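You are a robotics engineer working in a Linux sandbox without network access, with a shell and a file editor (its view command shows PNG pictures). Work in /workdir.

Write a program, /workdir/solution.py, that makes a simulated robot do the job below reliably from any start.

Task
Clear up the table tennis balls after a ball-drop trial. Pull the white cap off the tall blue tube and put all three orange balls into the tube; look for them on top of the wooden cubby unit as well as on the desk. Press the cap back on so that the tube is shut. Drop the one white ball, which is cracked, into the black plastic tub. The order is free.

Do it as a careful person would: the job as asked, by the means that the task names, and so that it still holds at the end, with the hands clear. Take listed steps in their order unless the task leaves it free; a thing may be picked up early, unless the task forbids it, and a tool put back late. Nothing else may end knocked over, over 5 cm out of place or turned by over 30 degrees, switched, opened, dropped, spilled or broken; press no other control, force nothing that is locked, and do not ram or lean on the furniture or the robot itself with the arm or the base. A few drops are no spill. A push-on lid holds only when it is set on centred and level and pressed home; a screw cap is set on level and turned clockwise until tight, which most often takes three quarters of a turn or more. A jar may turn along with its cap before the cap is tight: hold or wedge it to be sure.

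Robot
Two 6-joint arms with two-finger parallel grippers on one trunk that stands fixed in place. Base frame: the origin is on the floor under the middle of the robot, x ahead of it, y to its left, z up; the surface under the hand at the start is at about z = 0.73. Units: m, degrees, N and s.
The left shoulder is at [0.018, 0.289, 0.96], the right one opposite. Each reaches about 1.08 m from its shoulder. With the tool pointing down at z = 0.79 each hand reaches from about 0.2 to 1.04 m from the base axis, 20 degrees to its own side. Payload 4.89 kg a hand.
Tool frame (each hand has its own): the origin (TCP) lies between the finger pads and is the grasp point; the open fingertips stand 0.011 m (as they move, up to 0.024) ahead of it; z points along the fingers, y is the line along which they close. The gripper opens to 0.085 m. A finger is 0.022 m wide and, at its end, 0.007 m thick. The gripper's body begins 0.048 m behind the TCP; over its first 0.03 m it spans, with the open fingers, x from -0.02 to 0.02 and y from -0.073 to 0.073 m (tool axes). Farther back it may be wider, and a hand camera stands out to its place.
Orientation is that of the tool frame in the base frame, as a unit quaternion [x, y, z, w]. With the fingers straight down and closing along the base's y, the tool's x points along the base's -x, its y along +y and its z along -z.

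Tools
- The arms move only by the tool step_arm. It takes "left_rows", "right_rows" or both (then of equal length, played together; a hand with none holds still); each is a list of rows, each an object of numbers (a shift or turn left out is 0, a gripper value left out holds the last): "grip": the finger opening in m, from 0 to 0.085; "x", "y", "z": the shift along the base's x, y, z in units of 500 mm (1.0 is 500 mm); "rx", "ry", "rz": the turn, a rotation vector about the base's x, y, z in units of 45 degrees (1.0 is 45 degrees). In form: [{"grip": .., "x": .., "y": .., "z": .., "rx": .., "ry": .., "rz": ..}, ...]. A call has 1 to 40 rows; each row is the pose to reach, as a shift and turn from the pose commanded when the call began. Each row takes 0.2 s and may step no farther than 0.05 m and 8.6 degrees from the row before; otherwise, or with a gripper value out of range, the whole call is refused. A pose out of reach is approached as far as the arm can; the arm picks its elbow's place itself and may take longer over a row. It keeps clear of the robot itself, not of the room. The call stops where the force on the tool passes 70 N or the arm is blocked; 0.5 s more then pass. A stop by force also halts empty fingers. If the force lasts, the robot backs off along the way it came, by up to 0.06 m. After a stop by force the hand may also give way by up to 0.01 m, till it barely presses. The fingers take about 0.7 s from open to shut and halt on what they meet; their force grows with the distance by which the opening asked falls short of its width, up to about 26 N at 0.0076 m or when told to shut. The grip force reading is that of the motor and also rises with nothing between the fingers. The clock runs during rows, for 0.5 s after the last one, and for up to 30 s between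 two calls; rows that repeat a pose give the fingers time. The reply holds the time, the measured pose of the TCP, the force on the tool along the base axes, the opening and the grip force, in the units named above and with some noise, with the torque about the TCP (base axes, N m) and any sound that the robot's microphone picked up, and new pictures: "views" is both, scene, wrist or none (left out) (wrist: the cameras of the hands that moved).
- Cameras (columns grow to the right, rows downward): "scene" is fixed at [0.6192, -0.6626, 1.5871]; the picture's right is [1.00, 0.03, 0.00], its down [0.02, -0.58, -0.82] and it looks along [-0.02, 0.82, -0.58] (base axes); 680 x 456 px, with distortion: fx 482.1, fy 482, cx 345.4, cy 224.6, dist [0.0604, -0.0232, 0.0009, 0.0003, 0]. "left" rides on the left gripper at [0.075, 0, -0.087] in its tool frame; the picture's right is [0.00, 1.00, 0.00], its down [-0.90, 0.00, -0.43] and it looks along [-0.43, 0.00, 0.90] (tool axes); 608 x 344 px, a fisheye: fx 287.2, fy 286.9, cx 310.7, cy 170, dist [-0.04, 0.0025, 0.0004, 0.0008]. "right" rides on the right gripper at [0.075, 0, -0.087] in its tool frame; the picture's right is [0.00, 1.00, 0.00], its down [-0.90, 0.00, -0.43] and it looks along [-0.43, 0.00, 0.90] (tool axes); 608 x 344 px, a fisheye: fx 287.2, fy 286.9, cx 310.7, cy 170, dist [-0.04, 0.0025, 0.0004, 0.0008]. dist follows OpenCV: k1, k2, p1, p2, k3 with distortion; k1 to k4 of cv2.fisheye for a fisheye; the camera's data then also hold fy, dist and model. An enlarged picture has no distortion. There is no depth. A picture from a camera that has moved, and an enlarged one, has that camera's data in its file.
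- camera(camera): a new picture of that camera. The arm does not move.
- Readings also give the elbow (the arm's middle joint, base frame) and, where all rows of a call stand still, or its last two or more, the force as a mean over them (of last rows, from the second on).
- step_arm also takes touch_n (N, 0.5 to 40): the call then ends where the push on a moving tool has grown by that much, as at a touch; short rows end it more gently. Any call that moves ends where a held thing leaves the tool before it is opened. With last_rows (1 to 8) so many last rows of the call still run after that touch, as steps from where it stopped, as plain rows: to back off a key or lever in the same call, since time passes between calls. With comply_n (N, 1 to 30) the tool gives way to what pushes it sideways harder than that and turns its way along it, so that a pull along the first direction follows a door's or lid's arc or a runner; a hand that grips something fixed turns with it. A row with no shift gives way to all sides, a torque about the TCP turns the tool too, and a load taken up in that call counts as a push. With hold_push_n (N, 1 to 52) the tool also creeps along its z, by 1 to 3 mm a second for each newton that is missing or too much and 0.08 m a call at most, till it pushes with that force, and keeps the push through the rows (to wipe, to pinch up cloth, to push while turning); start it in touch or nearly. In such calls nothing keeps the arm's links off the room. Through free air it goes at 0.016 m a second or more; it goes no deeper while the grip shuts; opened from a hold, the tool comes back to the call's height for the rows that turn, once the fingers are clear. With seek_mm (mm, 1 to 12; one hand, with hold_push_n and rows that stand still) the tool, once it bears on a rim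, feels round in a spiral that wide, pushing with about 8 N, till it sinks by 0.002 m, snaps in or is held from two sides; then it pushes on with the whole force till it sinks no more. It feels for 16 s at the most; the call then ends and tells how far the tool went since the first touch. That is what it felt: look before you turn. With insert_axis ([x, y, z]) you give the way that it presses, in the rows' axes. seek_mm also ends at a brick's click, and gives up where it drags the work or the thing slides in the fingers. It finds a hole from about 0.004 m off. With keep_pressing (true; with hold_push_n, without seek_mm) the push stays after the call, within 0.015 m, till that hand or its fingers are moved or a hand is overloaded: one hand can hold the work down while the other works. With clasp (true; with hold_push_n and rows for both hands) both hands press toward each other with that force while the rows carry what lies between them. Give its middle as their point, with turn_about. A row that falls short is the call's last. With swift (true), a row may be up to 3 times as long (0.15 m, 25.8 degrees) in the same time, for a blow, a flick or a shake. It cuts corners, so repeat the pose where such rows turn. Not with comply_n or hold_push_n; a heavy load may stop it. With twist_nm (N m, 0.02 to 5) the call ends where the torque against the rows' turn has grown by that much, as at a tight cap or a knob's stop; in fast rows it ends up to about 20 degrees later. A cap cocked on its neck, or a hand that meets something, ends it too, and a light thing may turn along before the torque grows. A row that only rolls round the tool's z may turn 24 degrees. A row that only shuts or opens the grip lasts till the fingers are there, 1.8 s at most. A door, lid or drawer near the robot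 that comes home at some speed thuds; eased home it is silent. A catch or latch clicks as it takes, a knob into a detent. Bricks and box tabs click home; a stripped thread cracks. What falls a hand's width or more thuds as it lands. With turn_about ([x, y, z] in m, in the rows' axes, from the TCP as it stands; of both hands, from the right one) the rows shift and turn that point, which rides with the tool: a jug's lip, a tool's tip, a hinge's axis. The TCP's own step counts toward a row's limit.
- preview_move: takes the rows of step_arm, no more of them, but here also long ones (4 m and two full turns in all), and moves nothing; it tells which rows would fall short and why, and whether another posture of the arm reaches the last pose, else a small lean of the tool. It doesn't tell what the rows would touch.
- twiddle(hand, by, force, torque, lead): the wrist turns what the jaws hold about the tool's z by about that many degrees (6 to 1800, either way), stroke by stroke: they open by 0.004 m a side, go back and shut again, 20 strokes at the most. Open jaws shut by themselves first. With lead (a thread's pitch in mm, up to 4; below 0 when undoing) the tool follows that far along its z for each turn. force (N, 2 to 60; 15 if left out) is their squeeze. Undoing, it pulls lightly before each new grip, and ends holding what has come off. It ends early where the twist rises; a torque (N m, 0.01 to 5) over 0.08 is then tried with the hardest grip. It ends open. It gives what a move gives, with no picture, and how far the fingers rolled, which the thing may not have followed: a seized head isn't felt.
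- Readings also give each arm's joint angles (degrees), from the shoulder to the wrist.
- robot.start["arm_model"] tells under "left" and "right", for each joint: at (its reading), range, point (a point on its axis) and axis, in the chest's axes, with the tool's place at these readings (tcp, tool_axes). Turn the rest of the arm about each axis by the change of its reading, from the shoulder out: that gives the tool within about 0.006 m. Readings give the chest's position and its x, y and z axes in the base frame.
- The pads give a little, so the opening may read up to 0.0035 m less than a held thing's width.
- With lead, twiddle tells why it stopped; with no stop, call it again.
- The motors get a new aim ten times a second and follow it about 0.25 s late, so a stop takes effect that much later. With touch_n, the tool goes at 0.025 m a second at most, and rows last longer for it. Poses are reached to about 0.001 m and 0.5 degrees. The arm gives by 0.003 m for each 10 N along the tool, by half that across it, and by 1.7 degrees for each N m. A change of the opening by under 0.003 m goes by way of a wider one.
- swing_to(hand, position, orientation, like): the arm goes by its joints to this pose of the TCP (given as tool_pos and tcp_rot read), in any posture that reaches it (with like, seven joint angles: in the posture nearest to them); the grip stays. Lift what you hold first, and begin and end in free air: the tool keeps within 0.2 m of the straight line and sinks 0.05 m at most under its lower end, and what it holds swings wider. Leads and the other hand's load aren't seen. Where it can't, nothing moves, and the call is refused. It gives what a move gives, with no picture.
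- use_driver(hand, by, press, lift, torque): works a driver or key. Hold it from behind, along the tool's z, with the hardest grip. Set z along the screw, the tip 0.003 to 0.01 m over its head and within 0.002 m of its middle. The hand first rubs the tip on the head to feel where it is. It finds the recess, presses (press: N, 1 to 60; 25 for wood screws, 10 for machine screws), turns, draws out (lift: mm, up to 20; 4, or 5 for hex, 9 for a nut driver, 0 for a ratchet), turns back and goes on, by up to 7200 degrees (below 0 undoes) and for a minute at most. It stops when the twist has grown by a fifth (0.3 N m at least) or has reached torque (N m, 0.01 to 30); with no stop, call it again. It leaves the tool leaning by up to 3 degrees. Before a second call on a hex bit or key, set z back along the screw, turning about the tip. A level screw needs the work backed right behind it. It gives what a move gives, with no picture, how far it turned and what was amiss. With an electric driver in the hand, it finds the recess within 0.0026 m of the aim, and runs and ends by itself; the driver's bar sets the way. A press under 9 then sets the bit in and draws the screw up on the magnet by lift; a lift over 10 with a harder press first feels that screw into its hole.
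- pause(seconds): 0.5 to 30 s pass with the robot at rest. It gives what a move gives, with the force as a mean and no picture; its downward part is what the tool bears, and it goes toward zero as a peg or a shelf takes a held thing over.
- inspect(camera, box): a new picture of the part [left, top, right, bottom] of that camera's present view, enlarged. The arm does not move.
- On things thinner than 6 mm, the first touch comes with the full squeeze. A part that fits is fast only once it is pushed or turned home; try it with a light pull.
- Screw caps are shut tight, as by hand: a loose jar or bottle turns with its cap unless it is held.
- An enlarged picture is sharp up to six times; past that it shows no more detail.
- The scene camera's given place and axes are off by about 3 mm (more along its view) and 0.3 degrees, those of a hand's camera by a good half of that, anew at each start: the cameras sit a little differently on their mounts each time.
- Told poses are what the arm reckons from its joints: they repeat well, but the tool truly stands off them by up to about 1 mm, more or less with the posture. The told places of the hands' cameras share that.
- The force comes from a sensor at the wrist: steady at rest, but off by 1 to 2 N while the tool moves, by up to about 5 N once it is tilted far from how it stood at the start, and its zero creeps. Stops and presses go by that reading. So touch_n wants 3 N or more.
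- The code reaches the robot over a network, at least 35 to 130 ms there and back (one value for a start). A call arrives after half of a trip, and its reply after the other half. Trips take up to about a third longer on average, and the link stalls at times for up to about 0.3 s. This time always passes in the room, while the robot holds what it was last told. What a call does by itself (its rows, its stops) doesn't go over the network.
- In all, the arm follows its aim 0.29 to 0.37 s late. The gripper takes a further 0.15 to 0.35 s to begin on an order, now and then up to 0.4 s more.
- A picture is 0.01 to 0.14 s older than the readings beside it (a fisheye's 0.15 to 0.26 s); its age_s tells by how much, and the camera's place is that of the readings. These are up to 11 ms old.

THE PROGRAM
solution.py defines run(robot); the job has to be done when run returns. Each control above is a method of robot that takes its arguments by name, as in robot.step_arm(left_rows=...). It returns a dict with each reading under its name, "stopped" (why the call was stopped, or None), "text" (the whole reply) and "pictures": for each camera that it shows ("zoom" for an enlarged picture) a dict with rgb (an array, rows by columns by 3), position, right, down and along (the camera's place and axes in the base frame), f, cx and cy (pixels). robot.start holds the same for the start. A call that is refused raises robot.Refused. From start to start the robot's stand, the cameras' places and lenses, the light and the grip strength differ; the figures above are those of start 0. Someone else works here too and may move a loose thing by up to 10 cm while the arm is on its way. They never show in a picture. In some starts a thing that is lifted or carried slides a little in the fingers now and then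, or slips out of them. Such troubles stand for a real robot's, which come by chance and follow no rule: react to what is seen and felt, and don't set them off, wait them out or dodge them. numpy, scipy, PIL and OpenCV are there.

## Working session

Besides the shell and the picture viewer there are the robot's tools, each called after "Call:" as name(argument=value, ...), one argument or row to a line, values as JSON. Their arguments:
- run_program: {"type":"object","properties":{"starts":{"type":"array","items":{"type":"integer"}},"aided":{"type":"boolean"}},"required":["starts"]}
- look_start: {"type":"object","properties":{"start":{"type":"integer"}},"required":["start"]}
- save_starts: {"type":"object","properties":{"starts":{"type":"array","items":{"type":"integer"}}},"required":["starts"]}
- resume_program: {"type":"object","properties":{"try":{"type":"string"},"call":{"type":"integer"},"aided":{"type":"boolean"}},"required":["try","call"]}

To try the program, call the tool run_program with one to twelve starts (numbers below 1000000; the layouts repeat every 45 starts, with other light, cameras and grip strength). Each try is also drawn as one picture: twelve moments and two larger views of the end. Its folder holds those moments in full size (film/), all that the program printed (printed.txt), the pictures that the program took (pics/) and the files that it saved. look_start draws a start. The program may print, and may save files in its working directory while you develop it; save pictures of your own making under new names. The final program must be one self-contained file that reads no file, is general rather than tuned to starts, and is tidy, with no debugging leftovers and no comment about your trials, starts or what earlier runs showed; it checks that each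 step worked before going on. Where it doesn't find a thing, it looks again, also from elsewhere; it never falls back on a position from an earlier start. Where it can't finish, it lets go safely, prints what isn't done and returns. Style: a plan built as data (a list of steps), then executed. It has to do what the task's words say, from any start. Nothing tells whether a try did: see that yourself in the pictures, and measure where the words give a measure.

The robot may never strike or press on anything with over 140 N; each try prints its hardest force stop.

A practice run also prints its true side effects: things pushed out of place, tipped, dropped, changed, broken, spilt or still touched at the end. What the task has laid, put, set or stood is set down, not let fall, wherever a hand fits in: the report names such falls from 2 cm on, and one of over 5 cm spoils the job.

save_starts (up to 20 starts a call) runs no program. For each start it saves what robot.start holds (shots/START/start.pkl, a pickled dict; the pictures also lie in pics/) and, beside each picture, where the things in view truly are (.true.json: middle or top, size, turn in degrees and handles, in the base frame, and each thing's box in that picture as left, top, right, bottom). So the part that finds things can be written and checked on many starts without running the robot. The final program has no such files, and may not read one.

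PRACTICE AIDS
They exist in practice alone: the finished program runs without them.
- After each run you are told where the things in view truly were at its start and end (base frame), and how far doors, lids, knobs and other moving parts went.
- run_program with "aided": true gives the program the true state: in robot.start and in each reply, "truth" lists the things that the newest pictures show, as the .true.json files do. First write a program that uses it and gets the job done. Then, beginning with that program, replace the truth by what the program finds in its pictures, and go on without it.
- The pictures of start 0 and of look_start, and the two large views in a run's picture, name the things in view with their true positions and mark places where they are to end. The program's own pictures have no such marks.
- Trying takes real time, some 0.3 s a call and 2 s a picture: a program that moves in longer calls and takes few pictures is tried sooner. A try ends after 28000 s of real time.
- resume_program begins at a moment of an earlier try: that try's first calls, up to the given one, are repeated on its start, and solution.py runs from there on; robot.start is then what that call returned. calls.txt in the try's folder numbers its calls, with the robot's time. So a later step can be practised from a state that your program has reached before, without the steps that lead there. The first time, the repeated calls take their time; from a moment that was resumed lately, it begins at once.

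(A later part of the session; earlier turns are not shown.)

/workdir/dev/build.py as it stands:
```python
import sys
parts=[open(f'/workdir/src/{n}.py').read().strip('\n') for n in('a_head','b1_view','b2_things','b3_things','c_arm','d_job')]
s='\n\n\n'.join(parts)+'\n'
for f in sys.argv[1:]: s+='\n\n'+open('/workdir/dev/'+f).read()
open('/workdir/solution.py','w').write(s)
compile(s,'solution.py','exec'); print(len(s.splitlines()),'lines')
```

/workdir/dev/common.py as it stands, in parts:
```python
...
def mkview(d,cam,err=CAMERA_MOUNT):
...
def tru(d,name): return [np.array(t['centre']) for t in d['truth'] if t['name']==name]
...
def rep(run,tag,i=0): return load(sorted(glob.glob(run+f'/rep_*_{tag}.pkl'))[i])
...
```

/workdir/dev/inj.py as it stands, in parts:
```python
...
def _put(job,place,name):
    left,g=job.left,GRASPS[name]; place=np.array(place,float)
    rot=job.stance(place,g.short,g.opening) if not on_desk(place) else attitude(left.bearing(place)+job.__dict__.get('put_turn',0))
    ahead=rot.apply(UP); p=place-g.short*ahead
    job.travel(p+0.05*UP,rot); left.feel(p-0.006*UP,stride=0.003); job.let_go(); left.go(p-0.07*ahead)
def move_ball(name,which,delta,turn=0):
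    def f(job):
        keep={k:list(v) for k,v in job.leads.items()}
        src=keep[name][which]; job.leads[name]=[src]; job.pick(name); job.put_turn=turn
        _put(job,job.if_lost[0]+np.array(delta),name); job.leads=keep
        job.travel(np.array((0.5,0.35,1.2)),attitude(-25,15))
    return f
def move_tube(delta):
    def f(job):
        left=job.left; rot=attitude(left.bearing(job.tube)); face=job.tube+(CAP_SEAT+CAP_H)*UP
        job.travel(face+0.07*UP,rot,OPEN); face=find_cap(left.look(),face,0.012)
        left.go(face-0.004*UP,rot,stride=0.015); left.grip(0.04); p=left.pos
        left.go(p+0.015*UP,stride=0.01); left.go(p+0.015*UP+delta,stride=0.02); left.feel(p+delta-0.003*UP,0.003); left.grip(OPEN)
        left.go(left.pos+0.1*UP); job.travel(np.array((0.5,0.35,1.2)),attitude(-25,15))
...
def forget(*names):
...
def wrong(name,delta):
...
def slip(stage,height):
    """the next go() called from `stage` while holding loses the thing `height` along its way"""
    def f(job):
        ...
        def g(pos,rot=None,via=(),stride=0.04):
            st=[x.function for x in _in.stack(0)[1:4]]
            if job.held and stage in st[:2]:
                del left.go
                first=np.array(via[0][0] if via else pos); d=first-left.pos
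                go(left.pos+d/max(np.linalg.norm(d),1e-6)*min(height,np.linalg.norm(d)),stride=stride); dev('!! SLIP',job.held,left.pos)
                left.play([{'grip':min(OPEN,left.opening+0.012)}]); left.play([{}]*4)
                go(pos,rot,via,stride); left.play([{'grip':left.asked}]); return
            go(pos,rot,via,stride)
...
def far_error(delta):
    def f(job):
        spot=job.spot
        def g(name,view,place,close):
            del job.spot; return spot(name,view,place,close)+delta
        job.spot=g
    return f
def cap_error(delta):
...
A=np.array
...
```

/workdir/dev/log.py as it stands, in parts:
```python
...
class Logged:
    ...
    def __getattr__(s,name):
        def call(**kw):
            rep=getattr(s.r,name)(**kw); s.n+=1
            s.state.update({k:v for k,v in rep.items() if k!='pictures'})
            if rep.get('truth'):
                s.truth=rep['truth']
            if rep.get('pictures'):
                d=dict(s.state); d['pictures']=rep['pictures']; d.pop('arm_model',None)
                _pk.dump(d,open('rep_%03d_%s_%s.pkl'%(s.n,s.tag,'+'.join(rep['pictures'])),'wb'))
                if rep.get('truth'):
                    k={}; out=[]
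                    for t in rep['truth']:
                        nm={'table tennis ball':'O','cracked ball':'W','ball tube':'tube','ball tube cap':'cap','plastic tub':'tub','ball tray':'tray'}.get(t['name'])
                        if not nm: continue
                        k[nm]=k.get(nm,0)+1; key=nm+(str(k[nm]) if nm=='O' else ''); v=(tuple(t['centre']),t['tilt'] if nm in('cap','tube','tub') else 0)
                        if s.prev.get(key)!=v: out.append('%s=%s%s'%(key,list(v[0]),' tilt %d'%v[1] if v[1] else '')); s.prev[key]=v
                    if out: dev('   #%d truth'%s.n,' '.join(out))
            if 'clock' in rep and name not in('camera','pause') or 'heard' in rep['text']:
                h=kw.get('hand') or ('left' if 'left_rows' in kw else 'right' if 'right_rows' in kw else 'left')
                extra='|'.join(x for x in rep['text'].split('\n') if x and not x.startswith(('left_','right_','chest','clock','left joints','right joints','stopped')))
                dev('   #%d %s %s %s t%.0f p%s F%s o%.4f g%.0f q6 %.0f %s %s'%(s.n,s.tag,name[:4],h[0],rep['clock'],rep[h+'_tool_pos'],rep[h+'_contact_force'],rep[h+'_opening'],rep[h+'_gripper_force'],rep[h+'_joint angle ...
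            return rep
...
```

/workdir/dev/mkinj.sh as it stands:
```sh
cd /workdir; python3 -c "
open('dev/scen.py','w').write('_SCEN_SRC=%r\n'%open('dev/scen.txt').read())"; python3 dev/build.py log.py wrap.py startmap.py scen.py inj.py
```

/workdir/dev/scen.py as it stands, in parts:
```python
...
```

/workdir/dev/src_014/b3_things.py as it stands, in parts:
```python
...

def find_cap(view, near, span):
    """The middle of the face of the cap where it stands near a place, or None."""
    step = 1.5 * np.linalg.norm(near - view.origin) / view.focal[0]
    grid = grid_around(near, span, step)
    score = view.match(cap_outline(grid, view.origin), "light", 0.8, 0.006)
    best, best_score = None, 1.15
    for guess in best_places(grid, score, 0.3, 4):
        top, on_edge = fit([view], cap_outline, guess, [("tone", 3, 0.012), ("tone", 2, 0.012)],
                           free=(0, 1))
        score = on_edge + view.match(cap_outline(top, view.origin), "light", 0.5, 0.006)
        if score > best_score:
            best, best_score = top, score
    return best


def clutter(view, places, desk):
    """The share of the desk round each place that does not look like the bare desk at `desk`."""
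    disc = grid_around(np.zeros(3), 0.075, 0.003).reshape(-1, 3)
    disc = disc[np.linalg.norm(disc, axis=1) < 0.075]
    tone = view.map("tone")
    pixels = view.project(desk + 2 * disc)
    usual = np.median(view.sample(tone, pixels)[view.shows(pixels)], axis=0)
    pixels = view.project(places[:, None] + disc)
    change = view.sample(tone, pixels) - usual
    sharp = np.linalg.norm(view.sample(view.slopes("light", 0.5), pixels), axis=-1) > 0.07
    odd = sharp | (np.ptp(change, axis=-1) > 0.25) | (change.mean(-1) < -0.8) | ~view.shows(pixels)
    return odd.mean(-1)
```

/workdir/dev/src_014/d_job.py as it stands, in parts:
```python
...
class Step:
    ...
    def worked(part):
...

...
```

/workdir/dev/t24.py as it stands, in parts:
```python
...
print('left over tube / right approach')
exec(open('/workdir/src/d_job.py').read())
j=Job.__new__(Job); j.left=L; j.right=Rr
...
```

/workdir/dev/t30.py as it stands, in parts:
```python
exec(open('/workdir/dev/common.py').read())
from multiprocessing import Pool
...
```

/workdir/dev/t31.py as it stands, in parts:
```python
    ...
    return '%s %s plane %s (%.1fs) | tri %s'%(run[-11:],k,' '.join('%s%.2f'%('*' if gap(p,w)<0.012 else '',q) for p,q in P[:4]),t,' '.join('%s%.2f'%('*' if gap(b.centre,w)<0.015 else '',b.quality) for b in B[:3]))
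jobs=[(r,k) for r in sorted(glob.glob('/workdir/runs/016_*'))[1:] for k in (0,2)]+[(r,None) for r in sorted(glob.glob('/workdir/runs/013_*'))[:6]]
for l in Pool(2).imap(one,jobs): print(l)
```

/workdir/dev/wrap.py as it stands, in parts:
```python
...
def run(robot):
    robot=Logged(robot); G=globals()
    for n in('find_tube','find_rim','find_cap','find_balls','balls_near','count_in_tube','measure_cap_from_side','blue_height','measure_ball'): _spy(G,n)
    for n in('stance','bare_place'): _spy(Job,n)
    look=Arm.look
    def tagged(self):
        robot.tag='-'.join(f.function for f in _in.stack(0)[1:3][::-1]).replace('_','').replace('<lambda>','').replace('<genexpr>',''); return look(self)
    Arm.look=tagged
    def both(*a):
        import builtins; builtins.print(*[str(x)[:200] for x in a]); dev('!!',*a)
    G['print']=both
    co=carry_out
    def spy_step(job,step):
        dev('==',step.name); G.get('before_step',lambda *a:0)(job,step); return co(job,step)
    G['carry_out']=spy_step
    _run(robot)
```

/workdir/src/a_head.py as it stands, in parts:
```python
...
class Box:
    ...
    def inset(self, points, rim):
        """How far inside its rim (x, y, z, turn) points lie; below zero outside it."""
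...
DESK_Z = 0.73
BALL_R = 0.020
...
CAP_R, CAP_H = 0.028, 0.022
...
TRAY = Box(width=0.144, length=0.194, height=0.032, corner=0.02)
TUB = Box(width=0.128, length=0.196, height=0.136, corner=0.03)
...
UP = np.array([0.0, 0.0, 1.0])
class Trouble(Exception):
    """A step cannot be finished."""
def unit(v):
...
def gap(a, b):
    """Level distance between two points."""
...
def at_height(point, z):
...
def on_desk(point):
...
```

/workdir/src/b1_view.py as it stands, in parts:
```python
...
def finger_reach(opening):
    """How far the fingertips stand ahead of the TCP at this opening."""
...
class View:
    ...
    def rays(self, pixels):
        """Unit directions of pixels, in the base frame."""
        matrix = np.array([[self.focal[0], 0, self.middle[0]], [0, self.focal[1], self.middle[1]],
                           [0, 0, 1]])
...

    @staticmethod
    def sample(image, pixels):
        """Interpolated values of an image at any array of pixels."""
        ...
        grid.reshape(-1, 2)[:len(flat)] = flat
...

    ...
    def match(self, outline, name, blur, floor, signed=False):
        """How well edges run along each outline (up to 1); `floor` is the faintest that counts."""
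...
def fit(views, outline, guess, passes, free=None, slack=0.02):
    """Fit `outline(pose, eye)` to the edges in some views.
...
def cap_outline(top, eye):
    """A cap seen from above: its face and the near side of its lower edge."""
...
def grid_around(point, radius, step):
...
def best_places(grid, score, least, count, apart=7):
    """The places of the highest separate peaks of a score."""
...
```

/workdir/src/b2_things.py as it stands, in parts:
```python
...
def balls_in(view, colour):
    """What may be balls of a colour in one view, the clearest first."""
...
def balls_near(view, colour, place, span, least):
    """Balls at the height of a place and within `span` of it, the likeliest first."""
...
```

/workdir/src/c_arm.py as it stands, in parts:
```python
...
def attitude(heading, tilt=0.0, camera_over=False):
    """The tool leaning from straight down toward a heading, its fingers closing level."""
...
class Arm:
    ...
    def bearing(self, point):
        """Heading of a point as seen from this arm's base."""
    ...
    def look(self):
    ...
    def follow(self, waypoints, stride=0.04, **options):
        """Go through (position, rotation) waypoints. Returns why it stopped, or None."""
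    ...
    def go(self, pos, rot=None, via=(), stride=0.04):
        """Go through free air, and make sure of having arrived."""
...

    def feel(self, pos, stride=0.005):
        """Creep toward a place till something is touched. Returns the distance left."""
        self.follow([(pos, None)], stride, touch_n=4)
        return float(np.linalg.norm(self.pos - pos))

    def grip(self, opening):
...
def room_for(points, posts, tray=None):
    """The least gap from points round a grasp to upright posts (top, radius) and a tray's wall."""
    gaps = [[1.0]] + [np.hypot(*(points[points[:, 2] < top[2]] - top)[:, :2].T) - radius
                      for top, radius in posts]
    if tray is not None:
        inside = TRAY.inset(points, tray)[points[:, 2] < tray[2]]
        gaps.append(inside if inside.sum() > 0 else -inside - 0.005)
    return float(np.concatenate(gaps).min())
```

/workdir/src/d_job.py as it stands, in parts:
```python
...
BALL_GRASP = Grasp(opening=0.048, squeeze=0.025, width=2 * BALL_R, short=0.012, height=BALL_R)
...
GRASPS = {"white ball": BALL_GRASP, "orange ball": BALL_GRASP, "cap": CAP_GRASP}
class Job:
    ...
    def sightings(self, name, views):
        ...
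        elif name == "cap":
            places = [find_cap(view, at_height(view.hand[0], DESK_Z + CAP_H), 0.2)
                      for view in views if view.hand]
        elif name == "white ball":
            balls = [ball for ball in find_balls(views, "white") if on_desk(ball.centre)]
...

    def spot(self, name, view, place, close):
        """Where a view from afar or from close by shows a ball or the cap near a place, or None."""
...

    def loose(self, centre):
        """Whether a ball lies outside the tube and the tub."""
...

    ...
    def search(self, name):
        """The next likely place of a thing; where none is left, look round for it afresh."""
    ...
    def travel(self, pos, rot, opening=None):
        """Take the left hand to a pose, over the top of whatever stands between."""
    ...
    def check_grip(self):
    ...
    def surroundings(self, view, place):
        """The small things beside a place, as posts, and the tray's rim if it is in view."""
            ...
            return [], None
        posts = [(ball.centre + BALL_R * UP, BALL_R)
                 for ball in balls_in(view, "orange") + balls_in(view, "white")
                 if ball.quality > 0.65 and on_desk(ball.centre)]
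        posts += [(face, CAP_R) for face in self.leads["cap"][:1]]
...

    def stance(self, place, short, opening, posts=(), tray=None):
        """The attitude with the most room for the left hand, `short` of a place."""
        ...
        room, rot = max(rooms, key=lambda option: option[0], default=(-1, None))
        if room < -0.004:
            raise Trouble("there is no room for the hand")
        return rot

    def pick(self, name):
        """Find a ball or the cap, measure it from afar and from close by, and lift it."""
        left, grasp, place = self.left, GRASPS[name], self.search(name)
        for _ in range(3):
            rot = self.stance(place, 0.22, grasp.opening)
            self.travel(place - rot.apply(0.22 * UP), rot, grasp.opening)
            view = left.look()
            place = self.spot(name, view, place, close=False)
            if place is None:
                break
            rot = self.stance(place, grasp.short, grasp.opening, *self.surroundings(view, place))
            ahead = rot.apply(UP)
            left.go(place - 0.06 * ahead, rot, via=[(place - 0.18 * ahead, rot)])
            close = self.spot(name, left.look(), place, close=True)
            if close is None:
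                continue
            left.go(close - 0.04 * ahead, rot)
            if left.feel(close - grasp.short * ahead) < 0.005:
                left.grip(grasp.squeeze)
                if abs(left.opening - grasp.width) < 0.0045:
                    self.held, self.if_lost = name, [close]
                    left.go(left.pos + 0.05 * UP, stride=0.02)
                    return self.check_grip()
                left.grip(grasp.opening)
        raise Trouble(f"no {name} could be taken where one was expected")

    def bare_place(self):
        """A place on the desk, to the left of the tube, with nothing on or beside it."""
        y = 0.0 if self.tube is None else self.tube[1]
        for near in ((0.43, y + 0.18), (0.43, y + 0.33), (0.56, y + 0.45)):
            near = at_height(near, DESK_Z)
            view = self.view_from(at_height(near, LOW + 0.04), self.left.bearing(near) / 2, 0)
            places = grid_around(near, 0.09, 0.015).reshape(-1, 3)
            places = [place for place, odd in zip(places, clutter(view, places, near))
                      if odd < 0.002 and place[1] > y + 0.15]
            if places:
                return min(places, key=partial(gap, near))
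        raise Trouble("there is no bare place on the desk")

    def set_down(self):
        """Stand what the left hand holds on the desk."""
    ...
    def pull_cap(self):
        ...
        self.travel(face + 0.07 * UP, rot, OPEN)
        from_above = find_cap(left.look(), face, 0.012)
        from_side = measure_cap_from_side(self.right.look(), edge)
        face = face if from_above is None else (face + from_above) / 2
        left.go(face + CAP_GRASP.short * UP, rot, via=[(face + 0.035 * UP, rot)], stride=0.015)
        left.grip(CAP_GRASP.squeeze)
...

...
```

```bash
cd /workdir; python3 - <<'EOF'
def edit(p,pairs):
    s=open(p).read()
    for a,b in pairs:
        assert s.count(a)==1,(a,s.count(a)); s=s.replace(a,b)
    open(p,'w').write(s)
p='/workdir/src/d_job.py'; s=open(p).read()
i,j=s.index('    def spot('),s.index('    def loose(')
s=s[:i]+'''    def spots(self, name, view, place, span):
        """Where one view shows a ball or the cap near a place, the likeliest first."""
        if name == "cap":
            return find_caps(view, place, span)
        if name == "white ball":    # its faint outline tells its distance less well than the desk does
            z = DESK_Z + BALL_R + 0.002
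            centres = [view.along_sight(ball.centre, z)
                       for ball in balls_near(view, "white", at_height(place, z), span, 0.28)]
        else:
            centres = [ball.centre for ball in balls_near(view, "orange", place, span, 0.7)]
        return list(filter(self.loose, centres))

'''+s[j:]
i,j=s.index('    def pick('),s.index('    def bare_place(')
s=s[:i]+'''    def pick(self, name):
        """Find a ball or the cap, measure it from afar and from close by, and lift it."""
        left, grasp, lead, empty = self.left, GRASPS[name], self.search(name), []
        for _ in range(4):
            rot = self.stance(lead, 0.22, grasp.opening)
            self.travel(lead - rot.apply(0.22 * UP), rot, grasp.opening)
            view = left.look()
            place = next((place for place in self.spots(name, view, lead, 0.13)
                          if all(gap(place, other) > 0.015 for other in empty)), None)
            if place is None:
                break
            posts, tray = self.surroundings(view, place)
            rot = self.stance(place, grasp.short, grasp.opening, posts, tray)
            left.go(place - rot.apply(0.18 * UP), rot)
            if left.feel(place - rot.apply(0.06 * UP), rot, stride=0.02) > 0.01:
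                raise Trouble(f"something is in the way of the {name}")
            close = self.spots(name, left.look(), place, 0.02)
            if not close:
                empty.append(place)
            elif self.take(name, close[0], rot, tray):
                return
        raise Trouble(f"no {name} could be taken where one was expected")

    def take(self, name, place, rot, tray):
        """Close the fingers on a thing just ahead of them and lift it. Returns whether that worked."""
        left, grasp = self.left, GRASPS[name]
        left.go(place - rot.apply(0.04 * UP), rot)
        if left.feel(place - rot.apply(grasp.short * UP), rot) > 0.005:
            if grasp is BALL_GRASP and tray is not None and TRAY.inset(place, tray) > 0:
                self.roll_toward(place, tray[:3])
            return False
        left.grip(grasp.squeeze)
        if abs(left.opening - grasp.width) > 0.0045:
            left.grip(grasp.opening)
            return False
        self.held, self.if_lost = name, [place]
        left.go(left.pos + 0.05 * UP, stride=0.02)
        self.check_grip()
        return True

    def roll_toward(self, ball, goal):
        """Roll a ball that is hemmed in a little way toward a place, under the shut fingertips."""
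        left, way = self.left, unit(at_height(goal - ball, 0))
        crown = ball + (BALL_R + finger_reach(0)) * UP
        left.go(crown + 0.015 * UP)
        left.grip(0.0)
        left.go(crown + 0.005 * UP - 0.005 * way)
        left.feel(left.pos - 0.01 * UP, stride=0.002)
        left.follow([(left.pos + 0.03 * way, None)], stride=0.005, hold_push_n=3)

'''+s[j:]
open(p,'w').write(s)
edit(p,[('''            places = [find_cap(view, at_height(view.hand[0], DESK_Z + CAP_H), 0.2)
                      for view in views if view.hand]
''','''            places = [face for view in views if view.hand
                      for face in find_caps(view, at_height(view.hand[0], DESK_Z + CAP_H), 0.2)]
'''),
('''        posts = [(ball.centre + BALL_R * UP, BALL_R)
                 for ball in balls_in(view, "orange") + balls_in(view, "white")
''','''        posts = [(ball.centre + BALL_R * UP, BALL_R) for ball in balls_in(view, "orange")
'''),
('''        from_above = find_cap(left.look(), face, 0.012)
''','''        face = np.mean([face, *find_caps(left.look(), face, 0.012)[:1]], axis=0)
'''),
('''        face = face if from_above is None else (face + from_above) / 2
''',''),
('''        if room < -0.004:
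''','''        if room < -0.005:
''')])
edit('/workdir/src/c_arm.py',[('''    def feel(self, pos, stride=0.005):
        """Creep toward a place till something is touched. Returns the distance left."""
        self.follow([(pos, None)], stride, touch_n=4)
''','''    def feel(self, pos, rot=None, stride=0.005):
        """Creep toward a place till something is touched. Returns the distance left."""
        self.follow([(pos, rot)], stride, touch_n=4)
'''),
('''    """The least gap from points round a grasp to upright posts (top, radius) and a tray's wall."""
''','''    """The least gap from points round a grasp to upright posts (top, radius) and a tray's wall.

    The wall is low and can be felt for, so it never counts as more than a slight overlap.
    """
'''),
('''        gaps.append(inside if inside.sum() > 0 else -inside - 0.005)
''','''        gaps.append(np.maximum(inside if inside.sum() > 0 else -inside - 0.005, -0.004))
''')])
edit('/workdir/src/b1_view.py',[('''    @staticmethod
    def sample(''','''    def along_sight(self, point, z):
        """Where the line of sight through a point passes a height."""
        sight = point - self.origin
        return self.origin + sight * (z - self.origin[2]) / sight[2]

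    @staticmethod
    def sample(''')])
p='/workdir/src/b3_things.py'; s=open(p).read()
i,j=s.index('def find_cap('),s.index('def clutter(')
s=s[:i]+'''def find_caps(view, near, span):
    """Places near a given one where the middle of the cap's face may be, the likeliest first."""
    grid = grid_around(near, span, 1.5 * np.linalg.norm(near - view.origin) / view.focal[0])
    faces = []
    for guess in best_places(grid, view.match(cap_outline(grid, view.origin), "light", 0.8, 0.006), 0.3, 4):
        face, on_edge = fit([view], cap_outline, guess, [("tone", 3, 0.012), ("tone", 2, 0.012)],
                            free=(0, 1))
        faces.append((on_edge + view.match(cap_outline(face, view.origin), "light", 0.5, 0.006), face))
    return [face for score, face in sorted(faces, key=lambda found: -found[0]) if score > 1.15]


'''+s[j:]
open(p,'w').write(s)
edit('/workdir/dev/wrap.py',[("'find_cap',","'find_caps',")])
edit('/workdir/dev/inj.py',[("face=find_cap(left.look(),face,0.012)","face=find_caps(left.look(),face,0.012)[0]"),("left.feel(p+delta-0.003*UP,0.003)","left.feel(p+delta-0.003*UP,stride=0.003)"),
('''        spot=job.spot
        def g(name,view,place,close):
            del job.spot; return spot(name,view,place,close)+delta
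        job.spot=g''','''        spot=job.spots
        def g(*a):
            del job.spots; return [p+delta for p in spot(*a)]
        job.spots=g'''),
("rot=job.stance(place,g.short,g.opening) if not on_desk(place) else attitude(left.bearing(place)+job.__dict__.get('put_turn',0))","rot=job.stance(place,g.short,g.opening) if job.put_turn is None else attitude(left.bearing(place)+job.put_turn)"),
("def move_ball(name,which,delta,turn=0):","def move_ball(name,which,delta,turn=None):"),
("if job.held and stage in st[:2]:","if job.held and stage in st[:3]:")])
EOF
grep -n "feel(" src/*.py; cat > dev/t32.py <<'EOF'
exec(open('/workdir/dev/common.py').read())
import re
for run in sorted(glob.glob('/workdir/runs/013_*'))+sorted(glob.glob('/workdir/runs/012_*')):
    d=rep(run,'whiteballisintub-lookintotub_left'); v=mkview(d,'left'); tub=tru(d,'plastic tub')[0]
    floor=at_height(tub,1.022-(TUB.height-BALL_R-0.004)); B=balls_near(v,'white',floor,0.09,0.1)
    e=mkview(rep(run,'dropwhiteball-lookintotub_left'),'left'); E=balls_near(e,'white',floor,0.09,0.1)
    print(run[-11:],['%.2f'%b.quality for b in B[:3]],'empty',['%.2f'%b.quality for b in E[:3]])
EOF
python3 dev/t32.py
```

```text
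src/c_arm.py:171:    def feel(self, pos, rot=None, stride=0.005):
src/d_job.py:191:            if left.feel(place - rot.apply(0.06 * UP), rot, stride=0.02) > 0.01:
src/d_job.py:204:        if left.feel(place - rot.apply(grasp.short * UP), rot) > 0.005:
src/d_job.py:224:        left.feel(left.pos - 0.01 * UP, stride=0.002)
src/d_job.py:248:            if left.feel(place + (grasp.short - 0.008) * UP, stride=0.003) > 0.03:
src/d_job.py:282:        if left.feel(mouth - 0.05 * UP, stride=0.01) > 0.03:
src/d_job.py:358:        if left.feel(release) > 0.008:
src/d_job.py:389:            left.feel(start)
src/d_job.py:429:        if left.feel(home - 0.004 * UP, stride=0.002) > 0.009:
013_start22 ['0.94', '0.30', '0.26'] empty ['0.25', '0.16', '0.12']
013_start26 ['0.97', '0.32', '0.29'] empty ['0.35', '0.28', '0.25']
013_start28 ['0.97', '0.39', '0.16'] empty ['0.33', '0.34', '0.29']
013_start29 ['0.97', '0.28', '0.22'] empty ['0.31', '0.22', '0.12']
013_start30 ['0.98', '0.29', '0.25'] empty ['0.26', '0.19', '0.17']
013_start31 ['0.98', '0.31', '0.20'] empty ['0.29', '0.23']
013_start32 ['0.98', '0.40', '0.30'] empty ['0.40', '0.26', '0.26']
013_start33 ['0.98', '0.22', '0.14'] empty ['0.30', '0.24', '0.11']
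013_start34 ['0.96', '0.33', '0.31'] empty ['0.25', '0.24', '0.21']
013_start35 ['0.97', '0.32', '0.28'] empty ['0.25', '0.22', '0.20']
013_start36 ['0.96', '0.29', '0.28'] empty []
013_start37 ['0.95', '0.21', '0.13'] empty ['0.30', '0.25', '0.23']
012_start20 ['0.89', '0.20', '0.23'] empty ['0.37', '0.26', '0.20']
012_start21 ['0.99', '0.36', '0.29'] empty ['0.32', '0.33', '0.29']
012_start22 ['0.97', '0.29', '0.22'] empty ['0.41', '0.33', '0.21']
012_start23 ['0.97', '0.32', '0.27'] empty ['0.24', '0.23', '0.20']
012_start24 ['0.98', '0.33', '0.32'] empty ['0.22', '0.20', '0.16']
012_start25 ['0.98', '0.29', '0.14'] empty ['0.24', '0.23', '0.21']
012_start26 ['0.96', '0.30', '0.28'] empty ['0.36', '0.31', '0.26']
012_start27 ['0.97', '0.23', '0.20'] empty ['0.25', '0.14']
```

```bash
cd /workdir; cat > dev/scen.txt <<'EOF'
SCEN={
0:[('white',slip('pick',0.02)),('first',slip('pick',0.03)),('third',slip('pick',0.02)),('press',slip('pick',0.02))],
1:[('white',move_ball('white ball',0,A([-0.02,-0.10,-0.003]))),('press',forget('cap'))],
2:[('hold the tube',move_tube(A([-0.10,0,0])))],
3:[('hold the tube',move_tube(A([0.0,-0.10,0]))),('press',cap_error(A([0.003,-0.003,0])))],
4:[('hold the tube',move_tube(A([-0.05,0.085,0]))),('press',cap_error(A([0.003,0.003,0])))],
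5:[('hold the tube',move_ball('orange ball',2,A([0.095,0.0,0]))),('first',far_error(A([0.03,0.05,0])))],
6:[('hold the tube',move_ball('orange ball',2,A([0.05,0.0,0]))),('white',wrong('tub',A([0.0,0.1,0])))],
14:[('white',move_ball('white ball',0,A([0.055,-0.06,-0.003]))),('hold the tube',move_tube(A([-0.07,-0.07,0])))],
15:[('white',move_ball('white ball',0,A([0.03,-0.095,-0.003]))),('hold the tube',move_tube(A([0.03,-0.09,0])))],
16:[('white',move_ball('white ball',0,A([0.075,-0.02,-0.003]))),('hold the tube',move_tube(A([0.06,0.06,0])))],
11:[('hold the tube',move_ball('orange ball',0,A([0.0,0.057,0]),turn=0)),('press',slip('centre_cap',0.05))],
13:[('hold the tube',move_ball('orange ball',0,A([0.082,0.057,0]),turn=0)),('first',slip('put_ball_in_tube',0.10))],
}
EOF
sh dev/mkinj.sh
```

```text
1552 lines
```

Call:
run_program(
  starts=[0,1,2,3,4,5,6,11,13,14,15,16],
  aided=true,
)

```text
start 0: the program ran to its end; ended at 363 s after 241 calls; force stops 0; side effects: none; picture: runs/017_start0/film.png
truly, at the start (base frame, m): ball tube middle [0.55, -0.12, 0.797], turned -180.0 degrees; table tennis ball middle [0.992, 0.13, 1.046], turned 44.0 degrees; table tennis ball middle [0.62, 0.085, 0.754], turned -15.0 degrees; table tennis ball middle [0.635, 0.02, 0.754], turned 179.0 degrees; cracked ball middle [0.696, 0.003, 0.751], turned -83.0 degrees; plastic tub middle [0.867, 0.212, 0.956], turned -180.0 degrees
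truly, at the end (base frame, m): ball tube middle [0.551, -0.12, 0.797], turned 180.0 degrees; plastic tub middle [0.867, 0.212, 0.956], turned 180.0 degrees; ball tube cap middle [0.551, -0.12, 0.868], turned -155.0 degrees; usb stick middle [0.636, -0.125, 0.734], turned -110.0 degrees; gamepad plug middle [0.723, -0.361, 0.742], turned 13.0 degrees; ball tray middle [0.66, 0.07, 0.746], turned 180.0 degrees
truly, parts that move: space bar slides from 0 (shut) to 1 (open) mm: -0 at the start, -0 to -0 on the way, -0 at the end
Trying to drop the white ball into the tub: the white ball slipped out of the fingers
Trying to put the first orange ball into the tube: the orange ball slipped out of the fingers
Trying to put the third orange ball into the tube: the orange ball slipped out of the fingers
Trying to press the cap back on: the cap slipped out of the fingers
The job is done.

start 1: the program ran to its end; ended at 291 s after 187 calls; force stops 0; side effects: none; picture: runs/017_start1/film.png
truly, at the start (base frame, m): ball tube middle [0.5, -0.07, 0.797], turned -180.0 degrees; table tennis ball middle [0.942, 0.18, 1.046], turned 44.0 degrees; table tennis ball middle [0.57, 0.135, 0.754], turned -15.0 degrees; table tennis ball middle [0.585, 0.07, 0.754], turned 179.0 degrees; cracked ball middle [0.646, 0.053, 0.751], turned -83.0 degrees; plastic tub middle [0.817, 0.262, 0.956], turned -180.0 degrees; ball tube cap middle [0.5, -0.07, 0.868], turned -180.0 degrees
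truly, at the end (base frame, m): ball tube middle [0.5, -0.07, 0.797], turned 180.0 degrees; cracked ball middle [0.83, 0.259, 0.909], turned -24.0 degrees; plastic tub middle [0.817, 0.262, 0.956], turned 180.0 degrees; ball tube cap middle [0.5, -0.07, 0.868], turned -159.0 degrees; usb stick middle [0.586, -0.075, 0.734], turned -110.0 degrees; gamepad plug middle [0.673, -0.311, 0.742], turned 13.0 degrees; ball tray middle [0.61, 0.12, 0.746], turned 180.0 degrees; wooden riser middle [0.817, 0.262, 0.809], turned 180.0 degrees
truly, parts that move: space bar slides from 0 (shut) to 1 (open) mm: -0 at the start, -0 to -0 on the way, -0 at the end
The job is done.

start 2: the program ran to its end; ended at 131 s after 92 calls; force stops 0; side effects: ball tube was pushed out of place; picture: runs/017_start2/film.png
truly, at the start (base frame, m): ball tube middle [0.5, -0.12, 0.797], turned -180.0 degrees; table tennis ball middle [0.942, 0.13, 1.046], turned 44.0 degrees; table tennis ball middle [0.57, 0.085, 0.754], turned -15.0 degrees; table tennis ball middle [0.585, 0.02, 0.754], turned 179.0 degrees; cracked ball middle [0.646, 0.003, 0.751], turned -83.0 degrees; plastic tub middle [0.817, 0.212, 0.956], turned -180.0 degrees; ball tube cap middle [0.5, -0.12, 0.868], turned -180.0 degrees
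truly, at the end (base frame, m): ball tube middle [0.399, -0.12, 0.797], turned -180.0 degrees; table tennis ball middle [0.942, 0.13, 1.046], turned 44.0 degrees; table tennis ball middle [0.57, 0.085, 0.754], turned -15.0 degrees; table tennis ball middle [0.585, 0.02, 0.754], turned 179.0 degrees; cracked ball middle [0.827, 0.212, 0.909], turned -26.0 degrees; plastic tub middle [0.817, 0.212, 0.956], turned -180.0 degrees; ball tube cap middle [0.399, -0.12, 0.868], turned -180.0 degrees; usb stick middle [0.586, -0.125, 0.734], turned -110.0 degrees; ball tray middle [0.61, 0.07, 0.746], turned -180.0 degrees; wooden riser middle [0.817, 0.212, 0.809], turned -180.0 degrees; gamepad plug middle [0.673, -0.361, 0.742], turned 13.0 degrees
Trying to hold the tube: the right hand cannot reach its place
Trying to hold the tube: the right hand cannot reach its place
Trying to hold the tube: the right hand cannot reach its place
Trying to hold the tube: the right hand cannot reach its place
Not done: hold the tube; pull the cap off; stand the cap on the desk; put the first orange ball into the tube; put the second orange ball into the tube; put the third orange ball into the tube; press

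start 3: the program ran to its end; ended at 274 s after 173 calls; force stops 0; side effects: ball tube was pushed out of place; picture: runs/017_start3/film.png
truly, at the start (base frame, m): ball tube middle [0.55, -0.12, 0.797], turned -180.0 degrees; table tennis ball middle [0.992, 0.13, 1.046], turned 44.0 degrees; table tennis ball middle [0.62, 0.085, 0.754], turned -15.0 degrees; table tennis ball middle [0.635, 0.02, 0.754], turned 179.0 degrees; cracked ball middle [0.696, 0.003, 0.751], turned -83.0 degrees; plastic tub middle [0.867, 0.212, 0.956], turned -180.0 degrees
truly, at the end (base frame, m): ball tube middle [0.562, -0.211, 0.797], turned 180.0 degrees; plastic tub middle [0.867, 0.212, 0.956], turned -180.0 degrees; ball tube cap middle [0.562, -0.211, 0.868], turned -153.0 degrees; usb stick middle [0.636, -0.125, 0.734], turned -110.0 degrees; gamepad plug middle [0.723, -0.361, 0.742], turned 13.0 degrees; ball tray middle [0.66, 0.07, 0.746], turned -180.0 degrees; round laptop jack middle [0.842, -0.336, 0.742], turned 13.0 degrees
truly, parts that move: space bar slides from 0 (shut) to 1 (open) mm: -0 at the start, -0 to -0 on the way, -0 at the end; laptop lid turns from 0 (shut) to 135 (open) degrees: 122.3 at the start, 122.3 to 122.3 on the way, 122.3 at the end
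The job is done.

start 4: the program ran to its end; ended at 279 s after 173 calls; force stops 0; side effects: ball tube was pushed out of place; picture: runs/017_start4/film.png
truly, at the start (base frame, m): ball tube middle [0.5, -0.07, 0.797], turned 180.0 degrees; table tennis ball middle [0.942, 0.18, 1.046], turned 44.0 degrees; table tennis ball middle [0.57, 0.135, 0.754], turned -15.0 degrees; table tennis ball middle [0.585, 0.07, 0.754], turned 179.0 degrees; cracked ball middle [0.646, 0.053, 0.751], turned -83.0 degrees; plastic tub middle [0.817, 0.262, 0.956], turned 180.0 degrees; ball tube cap middle [0.5, -0.07, 0.868], turned 180.0 degrees
truly, at the end (base frame, m): ball tube middle [0.449, 0.015, 0.797], turned -180.0 degrees; plastic tub middle [0.817, 0.262, 0.956], turned 180.0 degrees; ball tube cap middle [0.449, 0.015, 0.868], turned -163.0 degrees; usb stick middle [0.586, -0.075, 0.734], turned -110.0 degrees; ball tray middle [0.61, 0.12, 0.746], turned 180.0 degrees; wooden riser middle [0.817, 0.262, 0.809], turned 180.0 degrees; gamepad plug middle [0.673, -0.311, 0.742], turned 13.0 degrees
truly, parts that move: glue gun trigger slides from 0 (shut) to 7 (open) mm: -0 at the start, -0 to -0 on the way, -0 at the end; glue gun power button slides from 0 (shut) to 2 (open) mm: -0 at the start, -0 to -0 on the way, -0 at the end
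The job is done.

start 5: the program ran to its end; ended at 290 s after 187 calls; force stops 0; side effects: none; picture: runs/017_start5/film.png
truly, at the start (base frame, m): ball tube middle [0.5, -0.12, 0.797], turned 180.0 degrees; table tennis ball middle [0.942, 0.13, 1.046], turned 44.0 degrees; table tennis ball middle [0.57, 0.085, 0.754], turned -15.0 degrees; table tennis ball middle [0.585, 0.02, 0.754], turned 179.0 degrees; cracked ball middle [0.646, 0.003, 0.751], turned -83.0 degrees; plastic tub middle [0.817, 0.212, 0.956], turned 180.0 degrees; ball tube cap middle [0.5, -0.12, 0.868], turned 180.0 degrees
truly, at the end (base frame, m): ball tube middle [0.5, -0.12, 0.797], turned -180.0 degrees; cracked ball middle [0.825, 0.217, 0.908], turned -28.0 degrees; plastic tub middle [0.817, 0.212, 0.956], turned 180.0 degrees; ball tube cap middle [0.5, -0.12, 0.868], turned -157.0 degrees; usb stick middle [0.586, -0.125, 0.734], turned -110.0 degrees; gamepad plug middle [0.673, -0.361, 0.742], turned 13.0 degrees; ball tray middle [0.61, 0.07, 0.746], turned 180.0 degrees; wooden riser middle [0.817, 0.212, 0.809], turned 180.0 degrees
truly, parts that move: space bar slides from 0 (shut) to 1 (open) mm: -0 at the start, -0 to -0 on the way, -0 at the end
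The job is done.

start 6: the program ran to its end; ended at 292 s after 183 calls; force stops 0; side effects: none; picture: runs/017_start6/film.png
truly, at the start (base frame, m): ball tube middle [0.55, -0.12, 0.797], turned 180.0 degrees; table tennis ball middle [0.992, 0.13, 1.046], turned 44.0 degrees; table tennis ball middle [0.62, 0.085, 0.754], turned -15.0 degrees; table tennis ball middle [0.635, 0.02, 0.754], turned 179.0 degrees; cracked ball middle [0.696, 0.003, 0.751], turned -83.0 degrees; plastic tub middle [0.867, 0.212, 0.956], turned 180.0 degrees; ball tube cap middle [0.55, -0.12, 0.868], turned 180.0 degrees
truly, at the end (base frame, m): ball tube middle [0.55, -0.12, 0.797], turned -180.0 degrees; cracked ball middle [0.878, 0.207, 0.909], turned -26.0 degrees; plastic tub middle [0.867, 0.212, 0.956], turned 180.0 degrees; ball tube cap middle [0.55, -0.12, 0.868], turned -156.0 degrees; usb stick middle [0.636, -0.125, 0.734], turned -110.0 degrees; gamepad plug middle [0.723, -0.361, 0.742], turned 13.0 degrees; ball tray middle [0.66, 0.07, 0.746], turned 180.0 degrees
truly, parts that move: glue gun trigger slides from 0 (shut) to 7 (open) mm: -0 at the start, -0 to -0 on the way, -0 at the end; space bar slides from 0 (shut) to 1 (open) mm: -0 at the start, -0 to -0 on the way, -0 at the end
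The job is done.

start 11: the program ran to its end; ended at 511 s after 270 calls; force stops 0; side effects: none; picture: runs/017_start11/film.png
truly, at the start (base frame, m): ball tube middle [0.5, -0.12, 0.797], turned 180.0 degrees; table tennis ball middle [0.942, 0.13, 1.046], turned 44.0 degrees; table tennis ball middle [0.57, 0.085, 0.754], turned -15.0 degrees; table tennis ball middle [0.585, 0.02, 0.754], turned 179.0 degrees; cracked ball middle [0.646, 0.003, 0.751], turned -83.0 degrees; plastic tub middle [0.817, 0.212, 0.956], turned 180.0 degrees; ball tube cap middle [0.5, -0.12, 0.868], turned 180.0 degrees
truly, at the end (base frame, m): ball tube middle [0.5, -0.12, 0.797], turned -180.0 degrees; table tennis ball middle [0.499, -0.121, 0.834], turned 163.0 degrees; cracked ball middle [0.826, 0.267, 0.909], turned 14.0 degrees; plastic tub middle [0.817, 0.212, 0.956], turned 180.0 degrees; usb stick middle [0.586, -0.125, 0.734], turned -110.0 degrees; ball tube cap middle [0.415, 0.059, 0.741], turned 110.0 degrees; gamepad plug middle [0.673, -0.361, 0.742], turned 13.0 degrees; ball tray middle [0.611, 0.07, 0.746], turned -180.0 degrees; wooden riser middle [0.817, 0.212, 0.809], turned 180.0 degrees
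truly, parts that move: space bar slides from 0 (shut) to 1 (open) mm: -0 at the start, -0 to -0 on the way, -0 at the end
Trying to press the cap back on: the cap slipped out of the fingers
Trying to press the cap back on: the cap did not snap on
Trying to press the cap back on: the cap did not snap on
Trying to press the cap back on: the cap did not snap on
Trying to press the cap back on: the cap did not snap on
Trying to press the cap back on: the cap did not snap on
Not done: press the cap back on

start 13: the program ran to its end; ended at 340 s after 212 calls; force stops 0; side effects: none; picture: runs/017_start13/film.png
truly, at the start (base frame, m): ball tube middle [0.5, -0.07, 0.797], turned -180.0 degrees; table tennis ball middle [0.942, 0.18, 1.046], turned 44.0 degrees; table tennis ball middle [0.57, 0.135, 0.754], turned -15.0 degrees; table tennis ball middle [0.585, 0.07, 0.754], turned 179.0 degrees; cracked ball middle [0.646, 0.053, 0.751], turned -83.0 degrees; plastic tub middle [0.817, 0.262, 0.956], turned -180.0 degrees; ball tube cap middle [0.5, -0.07, 0.868], turned -180.0 degrees
truly, at the end (base frame, m): ball tube middle [0.501, -0.071, 0.797], turned 180.0 degrees; cracked ball middle [0.821, 0.265, 0.909], turned -35.0 degrees; plastic tub middle [0.817, 0.262, 0.956], turned 180.0 degrees; ball tube cap middle [0.501, -0.071, 0.868], turned -161.0 degrees; usb stick middle [0.586, -0.075, 0.734], turned -110.0 degrees; gamepad plug middle [0.673, -0.311, 0.742], turned 13.0 degrees; ball tray middle [0.61, 0.12, 0.746], turned 180.0 degrees; wooden riser middle [0.817, 0.262, 0.809], turned 180.0 degrees
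truly, parts that move: glue gun power button slides from 0 (shut) to 2 (open) mm: -0 at the start, -0 to -0 on the way, -0 at the end; space bar slides from 0 (shut) to 1 (open) mm: -0 at the start, -0 to -0 on the way, -0 at the end
Trying to put the first orange ball into the tube: the orange ball slipped out of the fingers
The job is done.

start 14: the program ran to its end; ended at 137 s after 80 calls; force stops 0; side effects: ball tube was pushed out of place; picture: runs/017_start14/film.png
truly, at the start (base frame, m): ball tube middle [0.5, -0.12, 0.797], turned -180.0 degrees; table tennis ball middle [0.942, 0.13, 1.046], turned 44.0 degrees; table tennis ball middle [0.57, 0.085, 0.754], turned -15.0 degrees; table tennis ball middle [0.585, 0.02, 0.754], turned 179.0 degrees; cracked ball middle [0.646, 0.003, 0.751], turned -83.0 degrees; plastic tub middle [0.817, 0.212, 0.956], turned -180.0 degrees; ball tube cap middle [0.5, -0.12, 0.868], turned -180.0 degrees
truly, at the end (base frame, m): ball tube middle [0.43, -0.19, 0.797], turned 180.0 degrees; table tennis ball middle [0.942, 0.13, 1.046], turned 44.0 degrees; table tennis ball middle [0.57, 0.085, 0.754], turned -15.0 degrees; table tennis ball middle [0.585, 0.02, 0.754], turned 179.0 degrees; cracked ball middle [0.828, 0.206, 0.909], turned 81.0 degrees; plastic tub middle [0.817, 0.212, 0.956], turned 180.0 degrees; ball tray middle [0.61, 0.07, 0.746], turned -180.0 degrees; ball tube cap middle [0.43, -0.19, 0.868], turned 180.0 degrees; wooden riser middle [0.817, 0.212, 0.809], turned 180.0 degrees
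truly, parts that move: glue gun trigger slides from 0 (shut) to 7 (open) mm: -0 at the start, -0 to -0 on the way, -0 at the end
Trying to hold the tube: the right hand cannot reach the tube
Trying to hold the tube: the right hand cannot reach the tube
Trying to hold the tube: the right hand cannot reach the tube
Trying to hold the tube: the right hand cannot reach the tube
Not done: hold the tube; pull the cap off; stand the cap on the desk; put the first orange ball into the tube; put the second orange ball into the tube; put the third orange ball into the tube; press

start 15: the program ran to its end; ended at 305 s after 187 calls; force stops 0; side effects: ball tube was pushed out of place; picture: runs/017_start15/film.png
truly, at the start (base frame, m): ball tube middle [0.55, -0.12, 0.797], turned -180.0 degrees; table tennis ball middle [0.992, 0.13, 1.046], turned 44.0 degrees; table tennis ball middle [0.62, 0.085, 0.754], turned -15.0 degrees; table tennis ball middle [0.635, 0.02, 0.754], turned 179.0 degrees; cracked ball middle [0.696, 0.003, 0.751], turned -83.0 degrees; plastic tub middle [0.867, 0.212, 0.956], turned -180.0 degrees
truly, at the end (base frame, m): ball tube middle [0.581, -0.21, 0.797], turned 180.0 degrees; cracked ball middle [0.878, 0.205, 0.909], turned -28.0 degrees; plastic tub middle [0.867, 0.212, 0.956], turned 180.0 degrees; ball tube cap middle [0.581, -0.21, 0.868], turned -152.0 degrees; usb stick middle [0.636, -0.125, 0.734], turned -110.0 degrees; gamepad plug middle [0.723, -0.361, 0.742], turned 13.0 degrees; ball tray middle [0.66, 0.07, 0.746], turned -180.0 degrees; round laptop jack middle [0.842, -0.336, 0.742], turned 13.0 degrees
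truly, parts that move: glue gun trigger slides from 0 (shut) to 7 (open) mm: -0 at the start, -0 to -0 on the way, -0 at the end; space bar slides from 0 (shut) to 1 (open) mm: -0 at the start, -0 to -0 on the way, -0 at the end; glue gun power button slides from 0 (shut) to 2 (open) mm: -0 at the start, -0 to -0 on the way, -0 at the end; laptop lid turns from 0 (shut) to 135 (open) degrees: 122.3 at the start, 122.3 to 122.3 on the way, 122.3 at the end
The job is done.

start 16: the program ran to its end; ended at 293 s after 190 calls; force stops 0; side effects: none; picture: runs/017_start16/film.png
truly, at the start (base frame, m): ball tube middle [0.5, -0.07, 0.797], turned 180.0 degrees; table tennis ball middle [0.942, 0.18, 1.046], turned 44.0 degrees; table tennis ball middle [0.57, 0.135, 0.754], turned -15.0 degrees; table tennis ball middle [0.585, 0.07, 0.754], turned 179.0 degrees; cracked ball middle [0.646, 0.053, 0.751], turned -83.0 degrees; plastic tub middle [0.817, 0.262, 0.956], turned 180.0 degrees
truly, at the end (base frame, m): ball tube middle [0.525, -0.042, 0.797], turned 179.0 degrees; plastic tub middle [0.817, 0.262, 0.956], turned 180.0 degrees; ball tube cap middle [0.525, -0.042, 0.868], turned -161.0 degrees; usb stick middle [0.586, -0.075, 0.734], turned -110.0 degrees; gamepad plug middle [0.673, -0.311, 0.742], turned 13.0 degrees; ball tray middle [0.611, 0.119, 0.746], turned -180.0 degrees; wooden riser middle [0.817, 0.262, 0.809], turned 180.0 degrees; round laptop jack middle [0.792, -0.286, 0.742], turned 13.0 degrees
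truly, parts that move: glue gun trigger slides from 0 (shut) to 7 (open) mm: -0 at the start, -0 to -0 on the way, -0 at the end
The job is done.
```

```bash
cd /workdir && ls dev src runs | head -150 && wc -l src/*.py && cat dev/build.py
```

```text
dev:
build.py
coll.py
common.py
dist.py
e1.py
e2.py
e3.py
e4.py
e5.py
inj.py
kin.py
lib.py
log.py
m1.png
m2.png
m3.png
mkinj.sh
model.py
mont.py
mounts.pkl
mr.py
scen.py
scen.txt
slides.py
solution_014.py
src_014
startmap.py
t1.py
t10.py
t11.py
t12.py
t13.py
t14.py
t15.py
t16.py
t17.py
t18.py
t19.py
t2.py
t20.py
t21.py
t22.py
t23.py
t24.py
t25.py
t26.py
t27.py
t28.py
t29.py
t3.py
t30.py
t31.py
t32.py
t4.py
t5.py
t6.py
t7.py
t8.py
t9.py
tab.py
v014.png
verify.py
wrap.py

runs:
003_start0
004_start1
005_start3
006_start10
006_start2
006_start4
006_start5
006_start6
006_start7
006_start8
006_start9
007_start2
009_start11
009_start12
009_start13
009_start14
009_start15
009_start16
009_start17
009_start18
010_start19
010_start20
010_start21
011_start19
011_start20
011_start21
012_start20
012_start21
012_start22
012_start23
012_start24
012_start25
012_start26
012_start27
013_start22
013_start26
013_start28
013_start29
013_start30
013_start31
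013_start32
013_start33
013_start34
013_start35
013_start36
013_start37
014_start1001
014_start20502
014_start333333
014_start38
014_start39
014_start40
014_start41
014_start42
014_start43
014_start44
014_start747474
014_start999001
015_start0
015_start1
015_start10
015_start11
015_start2
015_start3
015_start4
015_start5
015_start6
015_start7
015_start8
015_start9
016_start12
016_start13
016_start14
016_start15
016_start16
016_start17
016_start18
016_start19
016_start20
016_start21
017_start0
017_start1
017_start11
017_start13
   84 src/a_head.py
  290 src/b1_view.py
  169 src/b2_things.py
  119 src/b3_things.py
  212 src/c_arm.py
  510 src/d_job.py
 1384 total
import sys
parts=[open(f'/workdir/src/{n}.py').read().strip('\n') for n in('a_head','b1_view','b2_things','b3_things','c_arm','d_job')]
s='\n\n\n'.join(parts)+'\n'
for f in sys.argv[1:]: s+='\n\n'+open('/workdir/dev/'+f).read()
open('/workdir/solution.py','w').write(s)
compile(s,'solution.py','exec'); print(len(s.splitlines()),'lines')
```

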